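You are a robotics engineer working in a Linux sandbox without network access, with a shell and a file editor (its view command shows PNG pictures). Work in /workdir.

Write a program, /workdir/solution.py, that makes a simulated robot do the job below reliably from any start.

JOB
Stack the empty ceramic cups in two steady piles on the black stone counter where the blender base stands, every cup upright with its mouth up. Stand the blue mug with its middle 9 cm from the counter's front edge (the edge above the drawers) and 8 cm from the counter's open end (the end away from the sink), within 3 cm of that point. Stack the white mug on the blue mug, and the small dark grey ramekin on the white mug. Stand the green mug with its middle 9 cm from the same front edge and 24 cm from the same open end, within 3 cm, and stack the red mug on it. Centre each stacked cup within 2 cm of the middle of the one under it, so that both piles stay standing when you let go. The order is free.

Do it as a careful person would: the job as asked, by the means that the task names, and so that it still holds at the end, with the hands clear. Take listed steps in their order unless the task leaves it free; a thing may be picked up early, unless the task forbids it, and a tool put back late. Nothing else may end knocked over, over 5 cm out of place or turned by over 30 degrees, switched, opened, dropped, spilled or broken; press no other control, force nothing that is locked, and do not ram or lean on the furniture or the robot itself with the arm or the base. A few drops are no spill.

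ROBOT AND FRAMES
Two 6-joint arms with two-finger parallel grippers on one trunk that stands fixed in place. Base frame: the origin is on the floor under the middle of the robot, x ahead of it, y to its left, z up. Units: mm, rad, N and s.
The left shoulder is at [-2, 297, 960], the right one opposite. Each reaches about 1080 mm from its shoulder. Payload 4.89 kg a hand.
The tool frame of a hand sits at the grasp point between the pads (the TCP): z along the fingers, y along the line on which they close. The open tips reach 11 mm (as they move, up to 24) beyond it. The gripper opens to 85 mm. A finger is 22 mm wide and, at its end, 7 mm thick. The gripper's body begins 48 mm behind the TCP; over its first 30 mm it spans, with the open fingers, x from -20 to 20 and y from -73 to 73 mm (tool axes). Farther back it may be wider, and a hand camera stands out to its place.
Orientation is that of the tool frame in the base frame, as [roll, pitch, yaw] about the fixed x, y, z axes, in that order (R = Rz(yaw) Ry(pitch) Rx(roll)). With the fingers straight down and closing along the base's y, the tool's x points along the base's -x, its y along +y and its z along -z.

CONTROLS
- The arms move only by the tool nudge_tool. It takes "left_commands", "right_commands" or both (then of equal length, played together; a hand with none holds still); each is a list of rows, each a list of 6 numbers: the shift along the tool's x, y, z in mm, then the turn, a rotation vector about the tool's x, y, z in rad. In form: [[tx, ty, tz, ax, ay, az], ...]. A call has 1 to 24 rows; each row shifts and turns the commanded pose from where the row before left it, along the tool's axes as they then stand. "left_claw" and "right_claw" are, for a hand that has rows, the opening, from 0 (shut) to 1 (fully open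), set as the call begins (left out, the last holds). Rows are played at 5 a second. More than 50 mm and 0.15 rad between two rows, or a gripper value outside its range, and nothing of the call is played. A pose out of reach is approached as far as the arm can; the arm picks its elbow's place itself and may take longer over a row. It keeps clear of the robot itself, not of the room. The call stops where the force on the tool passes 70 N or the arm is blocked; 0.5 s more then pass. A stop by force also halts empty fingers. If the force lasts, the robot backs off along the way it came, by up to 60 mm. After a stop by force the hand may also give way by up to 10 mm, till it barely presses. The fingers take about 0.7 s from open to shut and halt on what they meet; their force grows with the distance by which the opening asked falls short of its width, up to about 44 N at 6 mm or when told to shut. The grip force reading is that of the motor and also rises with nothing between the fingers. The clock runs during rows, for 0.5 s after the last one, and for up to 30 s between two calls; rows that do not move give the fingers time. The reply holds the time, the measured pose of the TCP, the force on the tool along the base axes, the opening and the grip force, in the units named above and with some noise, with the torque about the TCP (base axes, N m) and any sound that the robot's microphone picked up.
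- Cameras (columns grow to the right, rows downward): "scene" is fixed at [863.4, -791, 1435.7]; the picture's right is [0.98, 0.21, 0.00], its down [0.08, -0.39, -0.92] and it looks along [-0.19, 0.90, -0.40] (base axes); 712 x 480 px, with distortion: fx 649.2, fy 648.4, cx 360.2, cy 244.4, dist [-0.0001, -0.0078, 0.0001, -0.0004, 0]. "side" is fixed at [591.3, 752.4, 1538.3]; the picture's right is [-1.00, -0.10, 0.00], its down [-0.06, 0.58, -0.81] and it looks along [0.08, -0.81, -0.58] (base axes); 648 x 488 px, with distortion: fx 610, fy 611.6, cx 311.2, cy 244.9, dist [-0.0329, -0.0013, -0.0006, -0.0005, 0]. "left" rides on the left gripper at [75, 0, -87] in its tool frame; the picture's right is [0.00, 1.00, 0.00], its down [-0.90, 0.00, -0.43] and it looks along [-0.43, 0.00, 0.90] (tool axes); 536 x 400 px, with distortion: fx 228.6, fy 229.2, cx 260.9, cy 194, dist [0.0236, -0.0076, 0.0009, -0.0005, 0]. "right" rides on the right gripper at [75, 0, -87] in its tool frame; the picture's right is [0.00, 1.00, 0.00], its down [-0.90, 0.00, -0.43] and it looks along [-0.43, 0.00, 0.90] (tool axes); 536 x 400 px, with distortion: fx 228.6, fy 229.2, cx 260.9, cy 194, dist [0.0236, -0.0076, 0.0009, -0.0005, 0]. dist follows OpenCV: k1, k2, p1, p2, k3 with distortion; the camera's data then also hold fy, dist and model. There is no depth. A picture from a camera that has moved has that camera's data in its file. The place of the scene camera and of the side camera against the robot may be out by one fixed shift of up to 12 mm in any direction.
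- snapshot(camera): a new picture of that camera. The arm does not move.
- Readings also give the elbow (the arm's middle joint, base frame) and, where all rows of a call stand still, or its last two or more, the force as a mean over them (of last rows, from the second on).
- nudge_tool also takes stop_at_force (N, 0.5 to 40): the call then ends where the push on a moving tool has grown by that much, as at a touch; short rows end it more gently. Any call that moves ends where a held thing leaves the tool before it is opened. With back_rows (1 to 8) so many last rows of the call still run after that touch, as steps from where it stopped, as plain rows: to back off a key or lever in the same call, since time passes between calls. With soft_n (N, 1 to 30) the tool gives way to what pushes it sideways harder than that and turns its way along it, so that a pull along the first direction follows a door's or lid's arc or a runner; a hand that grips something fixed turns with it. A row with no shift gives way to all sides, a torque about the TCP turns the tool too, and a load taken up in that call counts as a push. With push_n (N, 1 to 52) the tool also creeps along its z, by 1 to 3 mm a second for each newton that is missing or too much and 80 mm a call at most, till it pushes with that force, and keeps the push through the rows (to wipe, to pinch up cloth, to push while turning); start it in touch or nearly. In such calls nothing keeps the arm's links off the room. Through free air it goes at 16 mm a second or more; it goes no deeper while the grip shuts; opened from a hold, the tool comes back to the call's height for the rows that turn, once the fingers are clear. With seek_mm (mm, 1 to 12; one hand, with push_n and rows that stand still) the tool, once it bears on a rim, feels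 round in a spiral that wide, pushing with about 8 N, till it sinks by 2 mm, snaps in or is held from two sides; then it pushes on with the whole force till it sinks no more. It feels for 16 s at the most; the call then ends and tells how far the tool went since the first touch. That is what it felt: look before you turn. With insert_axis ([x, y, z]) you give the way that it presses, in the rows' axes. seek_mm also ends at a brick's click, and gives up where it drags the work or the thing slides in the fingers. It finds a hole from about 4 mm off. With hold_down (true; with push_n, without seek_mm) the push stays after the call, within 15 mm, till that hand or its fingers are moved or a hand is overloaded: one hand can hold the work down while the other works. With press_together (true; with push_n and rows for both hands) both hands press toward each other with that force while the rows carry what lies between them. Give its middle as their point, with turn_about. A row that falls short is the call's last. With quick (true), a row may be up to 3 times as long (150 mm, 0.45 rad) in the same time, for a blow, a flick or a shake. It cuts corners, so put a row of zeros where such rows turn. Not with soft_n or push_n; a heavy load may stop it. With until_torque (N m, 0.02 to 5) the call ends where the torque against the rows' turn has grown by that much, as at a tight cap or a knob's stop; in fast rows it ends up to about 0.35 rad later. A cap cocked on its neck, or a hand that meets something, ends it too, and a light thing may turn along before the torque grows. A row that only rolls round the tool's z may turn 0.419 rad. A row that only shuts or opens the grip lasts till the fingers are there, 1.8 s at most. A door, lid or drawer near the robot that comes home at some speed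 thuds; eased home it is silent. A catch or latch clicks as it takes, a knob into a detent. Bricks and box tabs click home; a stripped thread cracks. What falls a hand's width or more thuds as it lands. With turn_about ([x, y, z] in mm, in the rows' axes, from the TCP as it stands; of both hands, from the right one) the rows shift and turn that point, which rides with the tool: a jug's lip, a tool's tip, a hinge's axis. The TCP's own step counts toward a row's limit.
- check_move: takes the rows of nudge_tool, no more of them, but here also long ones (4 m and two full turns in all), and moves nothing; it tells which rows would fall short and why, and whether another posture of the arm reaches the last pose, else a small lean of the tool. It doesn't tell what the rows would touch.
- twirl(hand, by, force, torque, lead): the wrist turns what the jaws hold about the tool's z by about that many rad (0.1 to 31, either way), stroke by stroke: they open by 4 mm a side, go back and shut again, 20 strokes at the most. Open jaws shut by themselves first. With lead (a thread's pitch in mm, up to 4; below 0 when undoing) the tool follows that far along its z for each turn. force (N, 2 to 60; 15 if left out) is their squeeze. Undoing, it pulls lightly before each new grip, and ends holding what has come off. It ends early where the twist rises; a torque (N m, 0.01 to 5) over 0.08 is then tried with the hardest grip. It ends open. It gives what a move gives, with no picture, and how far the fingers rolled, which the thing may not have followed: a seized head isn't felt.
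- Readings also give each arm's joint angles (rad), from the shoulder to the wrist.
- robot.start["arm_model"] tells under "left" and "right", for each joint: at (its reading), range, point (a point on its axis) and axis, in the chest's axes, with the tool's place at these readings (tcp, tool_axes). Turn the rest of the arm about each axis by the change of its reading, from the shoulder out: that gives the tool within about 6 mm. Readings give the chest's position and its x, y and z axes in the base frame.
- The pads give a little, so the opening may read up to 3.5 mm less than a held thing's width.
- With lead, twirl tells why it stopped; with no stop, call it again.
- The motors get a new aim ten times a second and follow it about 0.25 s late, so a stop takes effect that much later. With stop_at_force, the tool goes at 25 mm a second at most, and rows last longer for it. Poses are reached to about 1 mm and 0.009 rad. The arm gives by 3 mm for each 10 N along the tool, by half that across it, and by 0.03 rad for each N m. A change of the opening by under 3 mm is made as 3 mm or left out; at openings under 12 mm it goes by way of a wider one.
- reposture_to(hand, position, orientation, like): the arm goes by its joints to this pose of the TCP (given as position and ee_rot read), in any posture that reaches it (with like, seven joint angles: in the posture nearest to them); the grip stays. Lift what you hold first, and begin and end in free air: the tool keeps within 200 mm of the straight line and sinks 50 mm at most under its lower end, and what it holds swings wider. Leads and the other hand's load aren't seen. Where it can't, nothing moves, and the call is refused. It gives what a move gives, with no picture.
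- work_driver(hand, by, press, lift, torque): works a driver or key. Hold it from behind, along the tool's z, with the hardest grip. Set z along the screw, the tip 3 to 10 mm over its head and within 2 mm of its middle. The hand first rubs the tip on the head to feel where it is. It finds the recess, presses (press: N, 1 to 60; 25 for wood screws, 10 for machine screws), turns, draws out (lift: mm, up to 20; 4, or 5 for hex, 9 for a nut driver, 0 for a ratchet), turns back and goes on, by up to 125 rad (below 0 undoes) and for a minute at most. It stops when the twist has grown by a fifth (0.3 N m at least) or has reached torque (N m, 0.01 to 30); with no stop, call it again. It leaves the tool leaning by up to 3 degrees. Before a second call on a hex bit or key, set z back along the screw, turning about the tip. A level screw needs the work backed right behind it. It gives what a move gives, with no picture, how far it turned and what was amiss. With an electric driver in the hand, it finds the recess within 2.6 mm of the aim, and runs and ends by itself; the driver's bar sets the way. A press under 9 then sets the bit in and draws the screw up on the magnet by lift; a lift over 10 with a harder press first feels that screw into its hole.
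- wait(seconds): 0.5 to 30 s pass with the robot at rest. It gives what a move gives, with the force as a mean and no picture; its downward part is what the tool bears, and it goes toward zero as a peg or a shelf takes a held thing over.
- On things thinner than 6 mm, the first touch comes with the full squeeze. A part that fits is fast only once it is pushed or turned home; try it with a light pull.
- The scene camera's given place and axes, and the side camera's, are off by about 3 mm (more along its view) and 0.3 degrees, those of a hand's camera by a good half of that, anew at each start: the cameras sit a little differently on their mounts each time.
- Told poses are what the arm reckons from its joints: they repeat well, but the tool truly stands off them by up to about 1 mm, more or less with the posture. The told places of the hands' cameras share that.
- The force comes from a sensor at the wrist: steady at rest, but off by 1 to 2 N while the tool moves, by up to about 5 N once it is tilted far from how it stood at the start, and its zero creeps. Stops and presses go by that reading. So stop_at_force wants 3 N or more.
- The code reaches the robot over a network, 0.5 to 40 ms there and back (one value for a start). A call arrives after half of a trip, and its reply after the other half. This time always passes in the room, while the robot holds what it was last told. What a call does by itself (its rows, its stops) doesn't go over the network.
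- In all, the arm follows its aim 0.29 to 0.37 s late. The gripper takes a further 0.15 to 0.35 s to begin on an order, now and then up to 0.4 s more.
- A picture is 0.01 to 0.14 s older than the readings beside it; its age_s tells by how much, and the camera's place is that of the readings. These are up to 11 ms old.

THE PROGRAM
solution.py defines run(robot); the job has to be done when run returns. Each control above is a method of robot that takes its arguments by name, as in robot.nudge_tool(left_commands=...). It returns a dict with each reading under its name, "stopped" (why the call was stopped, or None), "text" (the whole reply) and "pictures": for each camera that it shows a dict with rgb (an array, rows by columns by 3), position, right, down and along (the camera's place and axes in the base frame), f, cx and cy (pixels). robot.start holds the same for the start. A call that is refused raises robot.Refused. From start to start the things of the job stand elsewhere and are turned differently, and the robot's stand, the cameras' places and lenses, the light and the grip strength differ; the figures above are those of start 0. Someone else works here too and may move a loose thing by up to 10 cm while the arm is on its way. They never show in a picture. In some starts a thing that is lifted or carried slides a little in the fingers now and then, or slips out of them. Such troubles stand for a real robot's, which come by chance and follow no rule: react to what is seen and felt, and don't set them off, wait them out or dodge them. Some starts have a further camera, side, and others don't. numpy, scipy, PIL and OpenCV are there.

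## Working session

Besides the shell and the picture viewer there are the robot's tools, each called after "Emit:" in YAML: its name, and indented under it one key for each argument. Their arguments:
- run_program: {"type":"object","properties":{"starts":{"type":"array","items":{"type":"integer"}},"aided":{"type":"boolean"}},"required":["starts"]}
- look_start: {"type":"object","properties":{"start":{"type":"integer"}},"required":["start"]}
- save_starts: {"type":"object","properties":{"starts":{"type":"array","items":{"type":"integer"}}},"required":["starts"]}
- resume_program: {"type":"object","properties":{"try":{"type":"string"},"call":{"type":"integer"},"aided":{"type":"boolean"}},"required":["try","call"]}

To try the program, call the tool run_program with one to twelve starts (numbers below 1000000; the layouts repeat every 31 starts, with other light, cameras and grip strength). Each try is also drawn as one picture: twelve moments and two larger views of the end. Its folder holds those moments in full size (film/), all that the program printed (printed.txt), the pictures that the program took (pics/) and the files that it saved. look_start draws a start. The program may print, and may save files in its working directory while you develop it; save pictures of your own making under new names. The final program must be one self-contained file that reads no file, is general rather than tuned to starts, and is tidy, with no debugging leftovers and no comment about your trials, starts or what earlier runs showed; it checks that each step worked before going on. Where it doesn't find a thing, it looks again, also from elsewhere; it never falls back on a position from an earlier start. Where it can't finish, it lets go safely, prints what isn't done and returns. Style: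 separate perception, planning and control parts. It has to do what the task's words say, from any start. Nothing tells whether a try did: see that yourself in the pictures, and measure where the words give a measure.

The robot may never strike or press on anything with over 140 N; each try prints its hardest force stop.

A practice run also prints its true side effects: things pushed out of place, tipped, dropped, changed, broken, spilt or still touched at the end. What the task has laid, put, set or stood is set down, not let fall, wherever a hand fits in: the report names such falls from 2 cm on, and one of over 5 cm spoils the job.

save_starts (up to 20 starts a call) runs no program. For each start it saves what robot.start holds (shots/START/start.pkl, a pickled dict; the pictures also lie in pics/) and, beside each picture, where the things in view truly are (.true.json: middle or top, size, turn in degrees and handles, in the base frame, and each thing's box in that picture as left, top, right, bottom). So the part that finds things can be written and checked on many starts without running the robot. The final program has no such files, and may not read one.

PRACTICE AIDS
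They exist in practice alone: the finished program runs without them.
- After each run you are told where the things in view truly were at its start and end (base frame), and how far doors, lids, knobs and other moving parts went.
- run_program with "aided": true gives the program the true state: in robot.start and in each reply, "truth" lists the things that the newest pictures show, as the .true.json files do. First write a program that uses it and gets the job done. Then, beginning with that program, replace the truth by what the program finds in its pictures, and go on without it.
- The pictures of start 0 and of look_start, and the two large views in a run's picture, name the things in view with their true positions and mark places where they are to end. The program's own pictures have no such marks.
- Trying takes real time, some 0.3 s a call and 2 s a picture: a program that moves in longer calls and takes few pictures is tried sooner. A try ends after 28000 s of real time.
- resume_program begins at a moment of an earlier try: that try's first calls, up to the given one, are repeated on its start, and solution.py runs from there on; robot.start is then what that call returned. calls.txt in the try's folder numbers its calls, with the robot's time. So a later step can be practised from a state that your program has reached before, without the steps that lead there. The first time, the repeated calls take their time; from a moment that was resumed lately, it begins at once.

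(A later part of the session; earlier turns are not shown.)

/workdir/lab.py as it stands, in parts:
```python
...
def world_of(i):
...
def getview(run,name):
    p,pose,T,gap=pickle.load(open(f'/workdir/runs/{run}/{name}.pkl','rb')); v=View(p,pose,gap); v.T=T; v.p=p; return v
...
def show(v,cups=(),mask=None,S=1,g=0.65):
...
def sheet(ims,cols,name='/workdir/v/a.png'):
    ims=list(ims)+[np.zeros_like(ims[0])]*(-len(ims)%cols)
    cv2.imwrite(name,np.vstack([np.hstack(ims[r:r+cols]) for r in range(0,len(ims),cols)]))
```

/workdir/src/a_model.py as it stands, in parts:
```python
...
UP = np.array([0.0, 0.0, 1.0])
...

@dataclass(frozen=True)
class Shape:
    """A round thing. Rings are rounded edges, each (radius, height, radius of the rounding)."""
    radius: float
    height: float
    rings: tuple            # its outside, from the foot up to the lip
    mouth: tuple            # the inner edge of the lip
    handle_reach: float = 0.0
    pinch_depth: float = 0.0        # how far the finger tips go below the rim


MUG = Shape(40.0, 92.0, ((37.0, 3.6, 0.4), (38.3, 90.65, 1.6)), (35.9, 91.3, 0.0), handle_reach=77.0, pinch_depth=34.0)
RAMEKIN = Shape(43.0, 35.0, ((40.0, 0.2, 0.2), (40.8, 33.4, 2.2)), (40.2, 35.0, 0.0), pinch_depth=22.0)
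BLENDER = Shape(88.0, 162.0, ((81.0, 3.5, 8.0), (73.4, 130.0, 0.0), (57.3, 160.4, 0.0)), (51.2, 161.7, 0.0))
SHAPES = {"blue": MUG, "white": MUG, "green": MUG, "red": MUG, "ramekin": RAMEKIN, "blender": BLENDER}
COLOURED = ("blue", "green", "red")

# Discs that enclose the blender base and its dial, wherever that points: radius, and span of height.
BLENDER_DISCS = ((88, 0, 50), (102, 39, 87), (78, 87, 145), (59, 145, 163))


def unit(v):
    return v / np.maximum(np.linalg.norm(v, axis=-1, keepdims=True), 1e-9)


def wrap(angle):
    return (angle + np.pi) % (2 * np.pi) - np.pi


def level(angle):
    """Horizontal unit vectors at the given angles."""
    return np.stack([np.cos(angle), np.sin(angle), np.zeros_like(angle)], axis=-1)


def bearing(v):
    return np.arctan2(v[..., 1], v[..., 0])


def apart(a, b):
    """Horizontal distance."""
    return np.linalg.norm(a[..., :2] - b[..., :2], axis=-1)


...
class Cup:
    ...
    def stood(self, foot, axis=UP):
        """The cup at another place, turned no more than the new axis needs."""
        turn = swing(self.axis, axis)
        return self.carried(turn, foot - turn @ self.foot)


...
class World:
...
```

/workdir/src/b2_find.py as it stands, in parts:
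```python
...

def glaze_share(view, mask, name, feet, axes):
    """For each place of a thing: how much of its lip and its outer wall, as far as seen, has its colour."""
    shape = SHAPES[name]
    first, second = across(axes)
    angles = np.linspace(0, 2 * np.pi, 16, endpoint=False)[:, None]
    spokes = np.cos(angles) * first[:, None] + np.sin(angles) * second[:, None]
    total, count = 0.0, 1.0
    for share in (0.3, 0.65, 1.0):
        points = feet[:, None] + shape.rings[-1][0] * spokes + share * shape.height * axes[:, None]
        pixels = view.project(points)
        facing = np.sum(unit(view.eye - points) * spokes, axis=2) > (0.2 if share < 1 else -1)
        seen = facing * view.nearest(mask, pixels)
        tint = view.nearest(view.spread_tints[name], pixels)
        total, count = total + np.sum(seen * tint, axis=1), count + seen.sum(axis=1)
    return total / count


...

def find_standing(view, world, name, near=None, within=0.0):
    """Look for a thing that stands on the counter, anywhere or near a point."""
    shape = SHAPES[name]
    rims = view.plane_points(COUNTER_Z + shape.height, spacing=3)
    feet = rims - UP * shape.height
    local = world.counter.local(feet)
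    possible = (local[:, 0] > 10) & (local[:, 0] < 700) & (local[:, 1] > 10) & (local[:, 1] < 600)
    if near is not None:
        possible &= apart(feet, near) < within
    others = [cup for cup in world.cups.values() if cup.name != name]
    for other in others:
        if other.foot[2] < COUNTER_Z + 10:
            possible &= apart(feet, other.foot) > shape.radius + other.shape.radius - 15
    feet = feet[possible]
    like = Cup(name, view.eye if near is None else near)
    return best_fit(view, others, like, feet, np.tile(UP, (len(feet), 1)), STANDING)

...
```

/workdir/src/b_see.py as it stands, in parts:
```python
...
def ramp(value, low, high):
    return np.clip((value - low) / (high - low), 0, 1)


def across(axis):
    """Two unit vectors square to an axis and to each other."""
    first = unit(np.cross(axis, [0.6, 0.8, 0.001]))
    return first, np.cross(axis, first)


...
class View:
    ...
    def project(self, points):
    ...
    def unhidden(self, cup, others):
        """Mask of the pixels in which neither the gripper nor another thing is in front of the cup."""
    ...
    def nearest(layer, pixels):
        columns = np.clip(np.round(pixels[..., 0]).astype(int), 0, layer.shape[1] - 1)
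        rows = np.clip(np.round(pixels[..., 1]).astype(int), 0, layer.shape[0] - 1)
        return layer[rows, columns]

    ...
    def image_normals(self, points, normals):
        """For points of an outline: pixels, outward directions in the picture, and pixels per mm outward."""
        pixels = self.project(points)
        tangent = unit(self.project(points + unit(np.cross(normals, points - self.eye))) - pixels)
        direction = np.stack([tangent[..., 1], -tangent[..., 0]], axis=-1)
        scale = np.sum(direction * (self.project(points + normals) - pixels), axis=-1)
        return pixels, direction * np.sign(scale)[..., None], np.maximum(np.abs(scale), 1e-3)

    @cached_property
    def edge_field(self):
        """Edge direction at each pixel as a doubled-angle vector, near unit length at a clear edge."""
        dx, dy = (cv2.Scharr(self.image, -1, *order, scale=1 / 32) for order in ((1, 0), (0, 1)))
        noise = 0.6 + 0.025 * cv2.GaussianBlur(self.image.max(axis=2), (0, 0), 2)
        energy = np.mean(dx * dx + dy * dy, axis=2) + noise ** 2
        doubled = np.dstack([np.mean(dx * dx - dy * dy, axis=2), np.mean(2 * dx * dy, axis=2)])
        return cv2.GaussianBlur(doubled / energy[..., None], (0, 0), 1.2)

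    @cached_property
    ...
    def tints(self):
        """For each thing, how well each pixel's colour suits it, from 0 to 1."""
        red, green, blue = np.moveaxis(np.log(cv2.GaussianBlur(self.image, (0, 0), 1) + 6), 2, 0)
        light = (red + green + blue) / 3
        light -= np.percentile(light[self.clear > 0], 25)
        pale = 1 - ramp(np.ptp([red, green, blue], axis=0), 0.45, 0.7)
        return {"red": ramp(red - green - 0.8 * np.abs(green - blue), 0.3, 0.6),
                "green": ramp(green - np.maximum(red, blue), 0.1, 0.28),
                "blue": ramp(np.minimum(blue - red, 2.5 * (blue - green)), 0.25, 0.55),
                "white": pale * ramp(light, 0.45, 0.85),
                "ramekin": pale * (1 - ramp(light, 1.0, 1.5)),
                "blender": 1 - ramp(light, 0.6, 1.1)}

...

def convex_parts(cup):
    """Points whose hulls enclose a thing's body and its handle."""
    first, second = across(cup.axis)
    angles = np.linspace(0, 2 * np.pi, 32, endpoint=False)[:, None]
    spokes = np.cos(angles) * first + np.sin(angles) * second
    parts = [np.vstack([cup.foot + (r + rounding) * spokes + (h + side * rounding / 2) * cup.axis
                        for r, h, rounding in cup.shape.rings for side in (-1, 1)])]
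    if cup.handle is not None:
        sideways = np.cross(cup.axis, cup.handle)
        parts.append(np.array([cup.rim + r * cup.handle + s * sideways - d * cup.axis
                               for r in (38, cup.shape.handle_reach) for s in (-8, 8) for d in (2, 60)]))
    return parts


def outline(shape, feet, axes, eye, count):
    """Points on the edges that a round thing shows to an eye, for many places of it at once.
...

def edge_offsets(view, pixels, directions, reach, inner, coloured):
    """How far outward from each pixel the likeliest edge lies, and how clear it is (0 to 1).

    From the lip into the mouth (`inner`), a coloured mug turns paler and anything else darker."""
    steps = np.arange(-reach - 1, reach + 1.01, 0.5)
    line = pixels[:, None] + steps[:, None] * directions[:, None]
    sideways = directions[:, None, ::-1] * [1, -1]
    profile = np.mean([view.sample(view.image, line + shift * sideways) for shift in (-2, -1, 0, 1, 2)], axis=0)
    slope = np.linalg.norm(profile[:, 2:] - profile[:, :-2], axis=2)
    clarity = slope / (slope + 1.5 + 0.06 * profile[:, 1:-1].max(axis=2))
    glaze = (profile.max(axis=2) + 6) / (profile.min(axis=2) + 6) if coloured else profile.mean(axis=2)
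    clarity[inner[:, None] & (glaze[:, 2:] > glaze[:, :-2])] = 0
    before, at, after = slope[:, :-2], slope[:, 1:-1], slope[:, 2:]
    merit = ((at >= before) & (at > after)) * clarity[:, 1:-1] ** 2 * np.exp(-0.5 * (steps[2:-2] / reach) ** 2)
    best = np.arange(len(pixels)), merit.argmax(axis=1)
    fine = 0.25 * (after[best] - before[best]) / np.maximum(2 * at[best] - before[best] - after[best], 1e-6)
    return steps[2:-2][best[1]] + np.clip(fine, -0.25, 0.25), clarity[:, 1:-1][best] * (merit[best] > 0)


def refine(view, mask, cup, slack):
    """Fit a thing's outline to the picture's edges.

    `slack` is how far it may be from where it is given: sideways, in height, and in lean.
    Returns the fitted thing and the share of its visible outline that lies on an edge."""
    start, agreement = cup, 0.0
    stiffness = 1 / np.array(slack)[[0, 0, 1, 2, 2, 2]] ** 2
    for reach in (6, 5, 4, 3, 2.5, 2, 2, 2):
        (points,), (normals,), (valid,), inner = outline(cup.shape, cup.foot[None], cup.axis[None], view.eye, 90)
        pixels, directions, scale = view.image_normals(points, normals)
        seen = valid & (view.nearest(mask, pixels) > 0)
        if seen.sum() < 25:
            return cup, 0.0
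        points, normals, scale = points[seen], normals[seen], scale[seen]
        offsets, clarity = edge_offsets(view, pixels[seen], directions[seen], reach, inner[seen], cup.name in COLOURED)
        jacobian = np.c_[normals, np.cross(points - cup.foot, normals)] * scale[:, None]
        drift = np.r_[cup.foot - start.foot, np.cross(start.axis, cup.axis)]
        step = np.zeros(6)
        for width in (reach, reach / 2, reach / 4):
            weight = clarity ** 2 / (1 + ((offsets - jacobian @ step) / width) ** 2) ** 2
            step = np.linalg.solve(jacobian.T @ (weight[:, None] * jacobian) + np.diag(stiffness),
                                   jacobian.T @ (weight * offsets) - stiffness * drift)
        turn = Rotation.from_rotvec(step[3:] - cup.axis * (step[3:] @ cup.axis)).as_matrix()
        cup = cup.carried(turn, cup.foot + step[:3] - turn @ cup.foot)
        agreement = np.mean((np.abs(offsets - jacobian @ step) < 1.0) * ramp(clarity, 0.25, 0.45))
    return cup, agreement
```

```bash
cd /workdir; python - <<'E'
s=open('/workdir/src/b_see.py').read()
a=s.index('''        red, green, blue = np.moveaxis(np.log(cv2.GaussianBlur''');b=s.index('''    @cached_property
    def spread_tints''')
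s=s[:a]+'''        logs = np.log(self.image + 6)
        light = logs.mean(axis=2)
        stone, middling = np.percentile(light[self.clear > 0], [25, 50])
        hue = logs - light[..., None]
        hue -= 0.7 * np.median(hue[(self.clear > 0) & (light <= middling)], axis=0)
        red, green, blue = np.moveaxis(cv2.GaussianBlur(hue, (0, 0), 0.8), 2, 0)
        plain = 1 - ramp(np.ptp([red, green, blue], axis=0), 0.25, 0.45)
        light -= stone
        return {"red": ramp(red - green - 0.8 * np.abs(green - blue), 0.25, 0.55),
                "green": ramp(green - np.maximum(red, blue), 0.08, 0.22),
                "blue": ramp(np.minimum(blue - red, 2.5 * (blue - green)), 0.15, 0.4),
                "white": plain * ramp(light, 0.5, 1.0),
                "ramekin": 1 - ramp(light, 0.9, 1.4),
                "blender": 1 - ramp(light, 0.6, 1.1)}

'''+s[b:]
a=s.index('''    @cached_property
    def spread_tints''');b=s.index('def convex_parts')
s=s[:a]+'''    def edge_alignment(self, pixels, directions):
        """How well the picture's edges run square to the directions, from -1 to 1."""
        doubled = np.stack([directions[..., 0] ** 2 - directions[..., 1] ** 2, 2 * np.prod(directions, axis=-1)], axis=-1)
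        return np.sum(doubled * self.nearest(self.edge_field, pixels), axis=-1)


'''+s[b:]
s=s.replace('''    Returns the fitted thing and the share of its visible outline that lies on an edge."""
    start, agreement = cup, 0.0''','''    """
    start = cup''')
s=s.replace('''            return cup, 0.0
''','''            return Fit(cup)
''')
s=s.replace('''        agreement = np.mean((np.abs(offsets - jacobian @ step) < 1.0) * ramp(clarity, 0.25, 0.45))
    return cup, agreement
''','''    aligned = ramp(view.edge_alignment(pixels[seen], directions[seen]), 0.1, 0.4)
    on_edge = (np.abs(offsets - jacobian @ step) < 1.2) * ramp(clarity, 0.2, 0.4) * aligned
    return Fit(cup, on_edge.mean(), seen.sum() / valid.sum(), glaze_share(view, mask, cup.name, cup.foot[None], cup.axis[None])[0])
''')
open('/workdir/src/b_see.py','w').write(s)
s=open('/workdir/src/b2_find.py').read()
a=s.index('def glaze_share');b=s.index('def find_standing')
s=s[:a]+'''@dataclass
class Fit:
    """A thing as fitted to one picture."""
    cup: Cup
    on_edges: float = 0.0       # share of its visible outline that lies on an edge
    in_view: float = 0.0        # share of its outline that is visible
    glaze: float = 0.0          # share of its visible surface that has the right colour

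    @property
    def evidence(self):
        return max(0.0, self.on_edges - 0.25) * self.in_view * ramp(self.glaze, 0.3, 0.8)


def glaze_share(view, mask, name, feet, axes):
    """For each place of a thing: how well its colours suit it, outside and, for a mug, in its white inside."""
    shape = SHAPES[name]
    first, second = across(axes)
    angles = np.linspace(0, 2 * np.pi, 16, endpoint=False)[:, None]
    spokes = np.cos(angles) * first[:, None] + np.sin(angles) * second[:, None]

    def share(tint, radius, heights, outward):
        total, count = 0.0, 0.0
        for height in heights:
            points = feet[:, None] + radius * spokes + height * shape.height * axes[:, None]
            pixels = view.project(points)
            facing = outward * np.sum(unit(view.eye - points) * spokes, axis=2)
            weight = np.maximum(facing - 0.1, 0) * view.nearest(mask, pixels)
            total, count = total + np.sum(weight * view.nearest(view.tints[tint], pixels), axis=1), count + weight.sum(axis=1)
        return (total + 0.07) / (count + 0.1)

    outside = share(name, shape.rings[-1][0], (0.25, 0.5, 0.8), 1)
    return np.minimum(outside, share("white" if shape is MUG else name, shape.mouth[0], (0.85,), -1))


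def edge_share(view, mask, name, feet, axes):
    """For each place of a thing: how well its outline follows the picture's edges, give or take two pixels."""
    points, normals, valid, _ = outline(SHAPES[name], feet, axes, view.eye, 24)
    pixels, directions, _ = view.image_normals(points, normals)
    seen = valid * view.nearest(mask, pixels)
    return np.sum(seen * view.edge_alignment(pixels, directions), axis=1) / (valid.sum(axis=1) + 1)


def best_fit(view, others, like, feet, axes, slack, tries=5):
    """Of many trial places of a thing, refine the likeliest few and return the best."""
    mask = view.unhidden(like, others)
    glaze = glaze_share(view, mask, like.name, feet, axes)
    feet, axes, glaze = feet[glaze > 0.35], axes[glaze > 0.35], glaze[glaze > 0.35]
    fits = [Fit(like)]
    if len(feet):
        merit = glaze * edge_share(view, mask, like.name, feet, axes)
        ends = view.project(np.stack([feet, feet + like.shape.height * axes], axis=1))
        while len(fits) <= tries and merit.max() > 0:
            i = np.argmax(merit)
            trial = like.stood(feet[i], axes[i])
            fits.append(refine(view, view.unhidden(trial, others), trial, slack))
            merit[np.abs(ends - ends[i]).max(axis=(1, 2)) < 5] = 0
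    return max(fits, key=lambda fit: fit.evidence)


'''+s[b:]
open('/workdir/src/b2_find.py','w').write(s)
E
cat > t3.py <<'E'
exec(open('lab.py').read())
R={n:([],[]) for n in SHAPES}
for i in range(1,9):
  W=world_of(i)
  for vn in ('first_left','first_right','edge','survey1','survey2'):
    v=getview(f'004_start{i}',vn); out=[]; t=time.time()
    for n in SHAPES:
        f=find_standing(v,World(W.counter),n)
        e=apart(f.cup.foot,W.cups[n].foot)
        out.append(f'{n[:3]} {f.evidence:.2f}({f.on_edges:.1f} {f.in_view:.1f} {f.glaze:.1f}) {e:3.0f}'+('!' if e>12 and f.evidence>.2 else ' '))
        R[n][int(e>12)].append(f.evidence)
    print(i,f'{vn[-7:]:7}','|'.join(out),round(time.time()-t,1))
for n in R: print(n,np.sort(R[n][0]),'\n  false',np.sort(R[n][1])[-6:])
E
python t3.py
```

```text
1 st_left blu 0.51(0.8 1.0 0.9)   5 |whi 0.06(0.5 0.3 0.7) 186 |gre 0.05(0.5 0.2 0.7)  17 |red 0.09(0.8 0.2 0.7)  75 |ram 0.27(0.9 0.4 1.0)   0 |ble 0.23(0.5 1.0 1.0)   3  1.2
1 t_right blu 0.50(0.8 1.0 1.0)   3 |whi 0.63(0.9 1.0 1.0)   4 |gre 0.09(0.7 0.3 0.7)   3 |red 0.06(0.6 0.2 0.7)  60 |ram 0.15(0.4 1.0 1.0) 216 |ble 0.01(0.3 0.6 1.0) 178  1.1
1 edge    blu 0.46(0.7 0.9 1.0)   3 |whi 0.67(0.9 1.0 1.0)   3 |gre 0.34(0.8 0.6 1.0)   4 |red 0.05(0.9 0.1 0.7)  91 |ram 0.08(0.3 1.0 0.9) 423 |ble 0.35(0.7 0.9 1.0)   4  3.0
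1 survey1 blu 0.42(0.7 1.0 1.0)   4 |whi 0.71(1.0 1.0 1.0)   4 |gre 0.52(0.8 1.0 1.0)   4 |red 0.56(0.8 1.0 1.0)   4 |ram 0.04(0.3 1.0 0.9) 340 |ble 0.26(0.5 1.0 0.9)   5  2.9
1 survey2 blu 0.04(0.6 0.1 0.7) 291 |whi 0.14(0.5 0.5 0.9)   5 |gre 0.04(0.6 0.1 0.7) 221 |red 0.34(0.9 0.5 1.0)   5 |ram 0.48(0.7 1.0 0.8)   2 |ble 0.18(0.5 0.8 0.9)   3  1.5
2 st_left blu 0.63(0.9 1.0 0.9)   2 |whi 0.09(0.9 0.2 0.7) 353 |gre 0.10(0.9 0.2 0.7)  97 |red 0.10(0.9 0.2 0.7) 158 |ram 0.08(0.3 1.0 1.0) 245 |ble 0.35(0.6 1.0 1.0)   3  1.1
2 t_right blu 0.59(0.8 1.0 1.0)   2 |whi 0.56(0.8 1.0 1.0)   3 |gre 0.11(0.7 0.3 0.7)   5 |red 0.08(0.7 0.2 0.7)  78 |ram 0.10(0.4 0.6 0.9) 421 |ble 0.06(0.4 0.4 1.0) 111  1.2
2 edge    blu 0.51(0.8 0.9 1.0)   3 |whi 0.68(0.9 1.0 1.0)   4 |gre 0.40(0.9 0.6 1.0)   2 |red 0.10(0.8 0.2 0.7)   2 |ram 0.05(0.3 0.9 0.8) 426 |ble 0.35(0.7 0.8 1.0)   2  3.0
2 survey1 blu 0.51(0.8 1.0 1.0)   4 |whi 0.71(1.0 1.0 1.0)   4 |gre 0.56(0.8 1.0 1.0)   3 |red 0.46(0.7 1.0 0.9)   4 |ram 0.06(0.3 1.0 1.0)  44 |ble 0.27(0.5 1.0 1.0)   5  3.0
2 survey2 blu 0.04(0.6 0.1 0.7) 274 |whi 0.13(0.5 0.5 0.9)   1 |gre 0.04(0.6 0.1 0.7) 173 |red 0.21(0.7 0.4 1.0)   1 |ram 0.43(0.7 1.0 0.8)   1 |ble 0.18(0.5 0.8 0.9)   1  1.5
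3 st_left blu 0.62(0.9 1.0 0.9)   2 |whi 0.07(0.5 0.3 0.7) 214 |gre 0.08(0.6 0.3 0.7)  18 |red 0.10(0.7 0.2 0.7)  72 |ram 0.15(0.4 1.0 1.0) 363 |ble 0.29(0.5 1.0 1.0)   1  1.1
3 t_right blu 0.55(0.8 1.0 1.0)   2 |whi 0.69(0.9 1.0 1.0)   2 |gre 0.09(0.6 0.4 0.7)  51 |red 0.11(0.7 0.3 0.7)   4 |ram 0.12(0.4 1.0 1.0) 359 |ble 0.02(0.3 0.4 1.0) 103  1.2
3 edge    blu 0.51(0.8 0.9 1.0)   1 |whi 0.66(0.9 1.0 1.0)   1 |gre 0.19(0.6 0.5 0.9)   2 |red 0.14(0.9 0.3 0.7)   1 |ram 0.08(0.3 1.0 1.0) 432 |ble 0.32(0.6 0.8 1.0)   2  2.9
3 survey1 blu 0.53(0.8 1.0 1.0)   1 |whi 0.70(0.9 1.0 0.9)   1 |gre 0.46(0.7 1.0 1.0)   2 |red 0.63(0.9 1.0 1.0)   1 |ram 0.08(0.3 1.0 1.0) 356 |ble 0.27(0.5 1.0 1.0)   1  2.9
3 survey2 blu 0.03(0.6 0.1 0.7) 270 |whi 0.06(0.4 0.6 0.8) 206 |gre 0.03(0.6 0.1 0.7) 191 |red 0.59(0.9 0.9 0.9)   1 |ram 0.46(0.7 1.0 0.8)   1 |ble 0.16(0.5 0.8 0.9)   1  1.6
4 st_left blu 0.17(0.8 0.4 0.7)   5 |whi 0.03(0.8 0.2 0.5)  42 |gre 0.03(0.5 0.2 0.7) 154 |red 0.03(0.5 0.2 0.7) 286 |ram 0.12(0.4 1.0 1.0) 303 |ble 0.19(0.4 1.0 1.0)  36  1.0
4 t_right blu 0.31(1.0 0.5 0.7)   3 |whi 0.58(0.8 1.0 1.0)   3 |gre 0.09(1.0 0.1 0.7)  88 |red 0.09(1.0 0.1 0.7)  77 |ram 0.11(0.4 1.0 1.0) 400 |ble 0.00(0.0 0.0 0.0) 590  1.1
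4 edge    blu 0.31(0.6 1.0 1.0)   1 |whi 0.59(0.9 0.9 1.0)   2 |gre 0.29(0.6 0.9 0.8)   3 |red 0.03(0.8 0.1 0.5)  86 |ram 0.03(0.3 1.0 0.8) 420 |ble 0.35(0.7 0.8 1.0)   1  3.3
4 survey1 blu 0.30(0.6 1.0 1.0)   1 |whi 0.68(0.9 1.0 1.0)   2 |gre 0.43(0.7 1.0 1.0)   1 |red 0.56(0.8 1.0 1.0)   1 |ram 0.14(0.4 1.0 1.0) 386 |ble 0.24(0.5 1.0 1.0)   3  2.8
4 survey2 blu 0.00(0.0 0.0 0.0) 472 |whi 0.07(0.4 0.7 0.7) 146 |gre 0.00(0.0 0.0 0.0) 585 |red 0.33(0.9 0.5 1.0)   4 |ram 0.45(0.7 1.0 0.8)   3 |ble 0.17(0.5 0.8 1.0)   1  1.6
5 st_left blu 0.18(0.8 0.6 0.6)   2 |whi 0.10(0.8 0.2 0.7) 208 |gre 0.06(0.7 0.2 0.7) 171 |red 0.06(0.7 0.2 0.7)  88 |ram 0.12(0.5 0.5 1.0)   3 |ble 0.22(0.5 1.0 1.0)   3  0.9
5 t_right blu 0.56(0.8 1.0 1.0)   7 |whi 0.54(0.8 1.0 0.9)   5 |gre 0.08(0.6 0.3 0.7)  12 |red 0.04(0.5 0.2 0.7)  17 |ram 0.10(0.3 1.0 1.0) 360 |ble 0.01(0.3 0.6 1.0) 198  1.1
5 edge    blu 0.22(0.5 0.9 1.0)   2 |whi 0.66(0.9 1.0 1.0)   2 |gre 0.36(0.7 0.8 1.0)   5 |red 0.15(0.7 0.3 0.9)   6 |ram 0.00(0.3 1.0 1.0)  87 |ble 0.32(0.6 0.8 1.0)   1  2.9
5 survey1 blu 0.29(0.5 1.0 1.0)   1 |whi 0.57(0.8 1.0 1.0)   0 |gre 0.37(0.6 1.0 1.0)   3 |red 0.59(0.8 1.0 1.0)   5 |ram 0.03(0.3 1.0 0.9) 355 |ble 0.26(0.5 1.0 1.0)   5  2.3
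5 survey2 blu 0.04(0.6 0.2 0.7) 281 |whi 0.07(0.4 0.6 0.9) 173 |gre 0.04(0.6 0.2 0.7) 202 |red 0.51(0.9 0.7 1.0)   1 |ram 0.40(0.6 1.0 0.8)   1 |ble 0.16(0.5 0.8 1.0)   3  1.4
6 st_left blu 0.42(0.7 1.0 0.9)   6 |whi 0.08(1.0 0.1 0.7) 396 |gre 0.08(1.0 0.1 0.7) 157 |red 0.08(1.0 0.1 0.7) 155 |ram 0.18(0.4 1.0 1.0) 318 |ble 0.31(0.6 1.0 1.0)   4  1.1
6 t_right blu 0.41(0.7 1.0 1.0)   7 |whi 0.52(0.8 1.0 1.0)   4 |gre 0.15(0.7 0.4 0.7)   8 |red 0.07(0.5 0.3 0.7)  27 |ram 0.16(0.4 1.0 1.0) 617 |ble 0.00(0.0 0.0 0.0) 542  1.0
6 edge    blu 0.21(0.5 0.9 1.0)   2 |whi 0.65(0.9 1.0 1.0)   1 |gre 0.34(0.7 0.8 0.9)   5 |red 0.17(0.7 0.3 0.9)   4 |ram 0.00(0.0 0.0 0.0) 470 |ble 0.26(0.6 0.8 1.0)   3  2.8
6 survey1 blu 0.28(0.5 1.0 1.0)   2 |whi 0.72(1.0 1.0 1.0)   0 |gre 0.40(0.7 1.0 1.0)   3 |red 0.56(0.8 1.0 1.0)   4 |ram 0.16(0.4 1.0 0.8)   3 |ble 0.25(0.5 1.0 1.0)   3  2.6
6 survey2 blu 0.04(0.7 0.1 0.7) 281 |whi 0.10(0.4 0.5 0.8) 205 |gre 0.04(0.7 0.1 0.7) 192 |red 0.41(0.9 0.7 1.0)   5 |ram 0.34(0.7 1.0 0.7)   3 |ble 0.18(0.5 0.8 1.0)   5  1.5
7 st_left blu 0.36(0.9 0.6 0.7)   6 |whi 0.09(0.8 0.2 0.7) 266 |gre 0.06(0.8 0.1 0.7) 155 |red 0.06(0.8 0.1 0.7)  99 |ram 0.09(0.3 1.0 1.0) 167 |ble 0.36(0.6 1.0 0.9)   6  1.0
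7 t_right blu 0.42(0.8 0.7 1.0)   8 |whi 0.53(0.8 1.0 1.0)   4 |gre 0.08(0.9 0.2 0.7)  49 |red 0.08(0.9 0.2 0.7) 159 |ram 0.12(0.4 1.0 1.0) 566 |ble 0.01(0.3 0.4 1.0) 143  0.9
7 edge    blu 0.48(0.9 0.8 1.0)   1 |whi 0.67(0.9 1.0 1.0)   2 |gre 0.42(0.8 0.8 1.0)   2 |red 0.19(0.8 0.3 0.9)   2 |ram 0.07(0.3 0.7 0.9) 343 |ble 0.34(0.7 0.8 1.0)   1  2.6
7 survey1 blu 0.51(0.8 1.0 1.0)   3 |whi 0.71(1.0 1.0 1.0)   2 |gre 0.56(0.8 1.0 1.0)   3 |red 0.60(0.8 1.0 1.0)   4 |ram 0.03(0.3 1.0 1.0) 347 |ble 0.24(0.5 1.0 1.0)   5  2.6
7 survey2 blu 0.00(0.0 0.0 0.0) 442 |whi 0.06(0.4 0.5 0.8) 219 |gre 0.00(0.0 0.0 0.0) 577 |red 0.55(0.9 0.9 1.0)   4 |ram 0.44(0.7 1.0 0.9)   4 |ble 0.16(0.5 0.8 0.9)   4  1.5
8 st_left blu 0.50(0.7 1.0 0.9)   1 |whi 0.08(0.6 0.3 0.7) 250 |gre 0.03(0.6 0.1 0.7)  89 |red 0.08(0.7 0.2 0.7)  76 |ram 0.10(0.4 1.0 1.0) 350 |ble 0.36(0.6 1.0 1.0)   3  1.1
8 t_right blu 0.51(0.8 1.0 1.0)   3 |whi 0.67(0.9 1.0 1.0)   1 |gre 0.15(0.8 0.3 0.7)   2 |red 0.05(0.6 0.2 0.7)  82 |ram 0.12(0.4 0.8 1.0) 406 |ble 0.00(0.0 0.0 0.0) 541  1.0
8 edge    blu 0.25(0.6 0.7 1.0)   2 |whi 0.64(0.9 1.0 1.0)   2 |gre 0.39(0.8 0.7 1.0)   2 |red 0.13(0.7 0.3 0.9)   0 |ram 0.03(0.3 1.0 1.0) 188 |ble 0.32(0.6 0.8 1.0)   2  2.8
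8 survey1 blu 0.32(0.6 1.0 1.0)   2 |whi 0.69(0.9 1.0 0.9)   1 |gre 0.52(0.8 1.0 1.0)   1 |red 0.62(0.9 1.0 1.0)   2 |ram 0.12(0.4 1.0 1.0) 332 |ble 0.26(0.5 1.0 1.0)   2  2.7
8 survey2 blu 0.04(0.6 0.2 0.7) 282 |whi 0.06(0.4 0.6 0.8) 204 |gre 0.04(0.6 0.2 0.7) 180 |red 0.45(0.9 0.7 1.0)   1 |ram 0.50(0.8 1.0 0.8)   1 |ble 0.19(0.5 0.8 0.9)   1  1.5
blue [0.17 0.18 0.21 0.22 0.25 0.28 0.29 0.3  0.31 0.31 0.32 0.36 0.41 0.42 0.42 0.42 0.46 0.48 0.5  0.5  0.51 0.51 0.51 0.51 0.51 0.51 0.53 0.55 0.56 0.59 0.62 0.63] 
  false [0.03 0.04 0.04 0.04 0.04 0.04]
white [0.13 0.14 0.52 0.53 0.54 0.56 0.57 0.58 0.59 0.63 0.64 0.65 0.66 0.66 0.67 0.67 0.67 0.68 0.68 0.69 0.69 0.7  0.71 0.71 0.71 0.72] 
  false [0.08 0.08 0.09 0.09 0.1  0.1 ]
green [0.08 0.09 0.11 0.15 0.15 0.19 0.29 0.34 0.34 0.36 0.37 0.39 0.4  0.4  0.42 0.43 0.46 0.52 0.52 0.56 0.56] 
  false [0.08 0.08 0.08 0.09 0.09 0.1 ]
red [0.1  0.11 0.13 0.14 0.15 0.17 0.19 0.21 0.33 0.34 0.41 0.45 0.46 0.51 0.55 0.56 0.56 0.56 0.59 0.59 0.6  0.62 0.63] 
  false [0.08 0.08 0.09 0.09 0.1  0.1 ]
ramekin [0.12 0.16 0.27 0.34 0.4  0.43 0.44 0.45 0.46 0.48 0.5 ] 
  false [0.12 0.14 0.15 0.15 0.16 0.18]
blender [0.16 0.16 0.16 0.17 0.18 0.18 0.18 0.19 0.22 0.23 0.24 0.24 0.25 0.26 0.26 0.26 0.26 0.27 0.27 0.29 0.31 0.32 0.32 0.32 0.34 0.35 0.35 0.35 0.35 0.36 0.36] 
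  false [0.01 0.01 0.01 0.02 0.06 0.19]
```

```bash
cd /workdir; python - <<'E'
s=open('/workdir/src/b_see.py').read()
s=s.replace("def edge_offsets(view, pixels, directions, reach, inner, coloured):","def edge_offsets(view, pixels, directions, reach, inner, hue):")
s=s.replace("From the lip into the mouth (`inner`), a coloured mug turns paler and anything else darker.","From the lip into the mouth (`inner`), the glaze's hue has to fade.")
s=s.replace("    glaze = (profile.max(axis=2) + 6) / (profile.min(axis=2) + 6) if coloured else profile.mean(axis=2)\n","    glaze = np.log(profile + 6) @ hue\n")
s=s.replace("inner[seen], cup.name in COLOURED)","inner[seen], HUES.get(cup.name, (1, 1, 1)))")
open('/workdir/src/b_see.py','w').write(s)
s=open('/workdir/src/a_model.py').read()
s=s.replace('COLOURED = ("blue", "green", "red")','HUES = {"blue": (-1, 0, 1), "green": (-0.5, 1, -0.5), "red": (1, -0.5, -0.5)}')
open('/workdir/src/a_model.py','w').write(s)
E
python t3.py | tail -12
cat > t4.py <<'E'
exec(open('lab.py').read())
ims=[]
for i,vn,n in ((4,'survey1','blue'),(5,'survey1','blue'),(6,'edge','blue'),(5,'survey1','green'),(1,'survey1','blender'),(3,'survey2','blender'),(6,'survey2','ramekin'),(5,'survey2','ramekin')):
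    v=getview(f'004_start{i}',vn); W=world_of(i); f=find_standing(v,World(W.counter),n); print(f.on_edges)
    S=2 if n=='blender' else 5
    im=show(v,[f.cup],S=S); q=(v.project((f.cup.rim+f.cup.foot)/2)*S).astype(int); im=cv2.copyMakeBorder(im,230,230,230,230,0)
    ims.append(im[q[1]:q[1]+460,q[0]:q[0]+460])
sheet(ims,4)
E
python t4.py
```

```text
blue [0.17 0.17 0.31 0.36 0.36 0.41 0.43 0.46 0.47 0.48 0.48 0.49 0.5  0.5  0.5  0.51 0.51 0.51 0.52 0.53 0.53 0.54 0.54 0.54 0.55 0.56 0.57 0.61 0.62 0.62 0.63 0.64] 
  false [0.03 0.04 0.04 0.04 0.04 0.04]
white [0.13 0.14 0.52 0.53 0.54 0.56 0.57 0.58 0.59 0.63 0.64 0.65 0.66 0.66 0.67 0.67 0.67 0.68 0.68 0.69 0.69 0.7  0.71 0.71 0.71 0.72] 
  false [0.08 0.08 0.09 0.09 0.1  0.1 ]
green [0.08 0.09 0.11 0.15 0.15 0.2  0.3  0.34 0.36 0.39 0.4  0.4  0.41 0.42 0.45 0.47 0.49 0.52 0.55 0.56 0.58] 
  false [0.08 0.08 0.08 0.09 0.09 0.1 ]
red [0.1  0.11 0.12 0.13 0.15 0.16 0.19 0.21 0.33 0.34 0.41 0.45 0.46 0.51 0.55 0.56 0.56 0.57 0.59 0.59 0.6  0.62 0.63] 
  false [0.08 0.08 0.09 0.09 0.1  0.1 ]
ramekin [0.12 0.16 0.27 0.34 0.4  0.43 0.44 0.45 0.46 0.48 0.5 ] 
  false [0.12 0.14 0.15 0.15 0.16 0.18]
blender [0.16 0.16 0.16 0.17 0.18 0.18 0.18 0.19 0.22 0.23 0.24 0.24 0.25 0.26 0.26 0.26 0.26 0.27 0.27 0.29 0.31 0.32 0.32 0.32 0.34 0.35 0.35 0.35 0.35 0.36 0.36] 
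  false [0.01 0.01 0.01 0.02 0.06 0.19]
0.6586861174696466
0.7762183018769551
0.7953702497832558
0.7008179150229301
0.5093269993362903
0.4515649750895787
0.6701162528728591
0.6465462061391611
```

View /workdir/v/a.png

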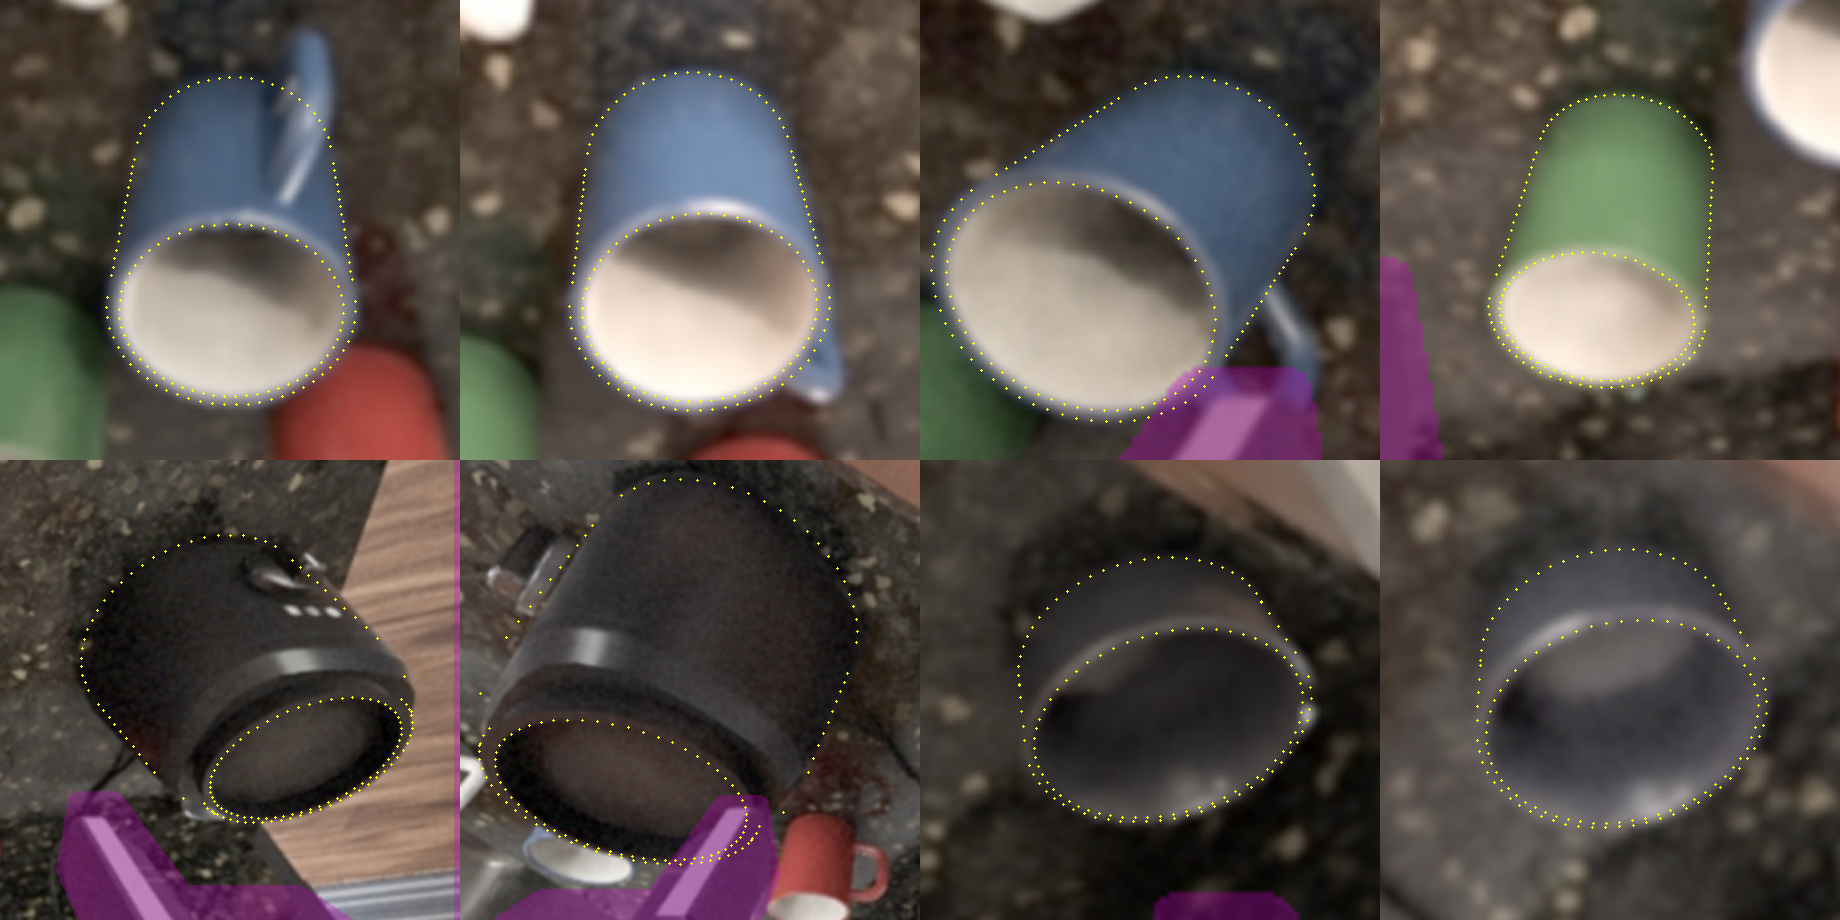

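```bash
cd /workdir; cat > t4.py <<'E'
exec(open('lab.py').read())
ims=[]
LOOP=np.array([(45,10),(55,9),(65,11),(71,19),(72,29),(71,39),(65,47),(55,50),(45,49)],float)
for i,vn,n in ((3,'survey2','red'),(1,'edge','white'),(3,'survey1','green'),(2,'first_right','white'),(1,'blue_hover','blue'),(3,'green_hover','green'),(6,'red_hover','red'),(8,'white_hover','blue')):
    v=getview(f'004_start{i}',vn); W=world_of(i); f=find_standing(v,World(W.counter),n); print(f.on_edges)
    S=4 if 'hover' not in vn else 2.5
    im=show(v,[],S=S); c=f.cup; h=W.cups[n].handle
    for q in (v.project(c.rim+LOOP[:,:1]*h-LOOP[:,1:]*UP)+.5)*S-.5: cv2.circle(im,(int(q[0]),int(q[1])),2,(0,255,255),-1)
    q=(v.project((f.cup.rim+f.cup.foot)/2+20*h)*S).astype(int); im=cv2.copyMakeBorder(im,230,230,230,230,0)
    ims.append(im[q[1]:q[1]+460,q[0]:q[0]+460])
sheet(ims,4)
E
python t4.py
```

```text
0.8759502611905415
0.9158163279152514
0.741964923035355
0.8050574258229147
0.9042340587066627
0.8886869351291313
0.8678818331288287
0.8561132719905794
```

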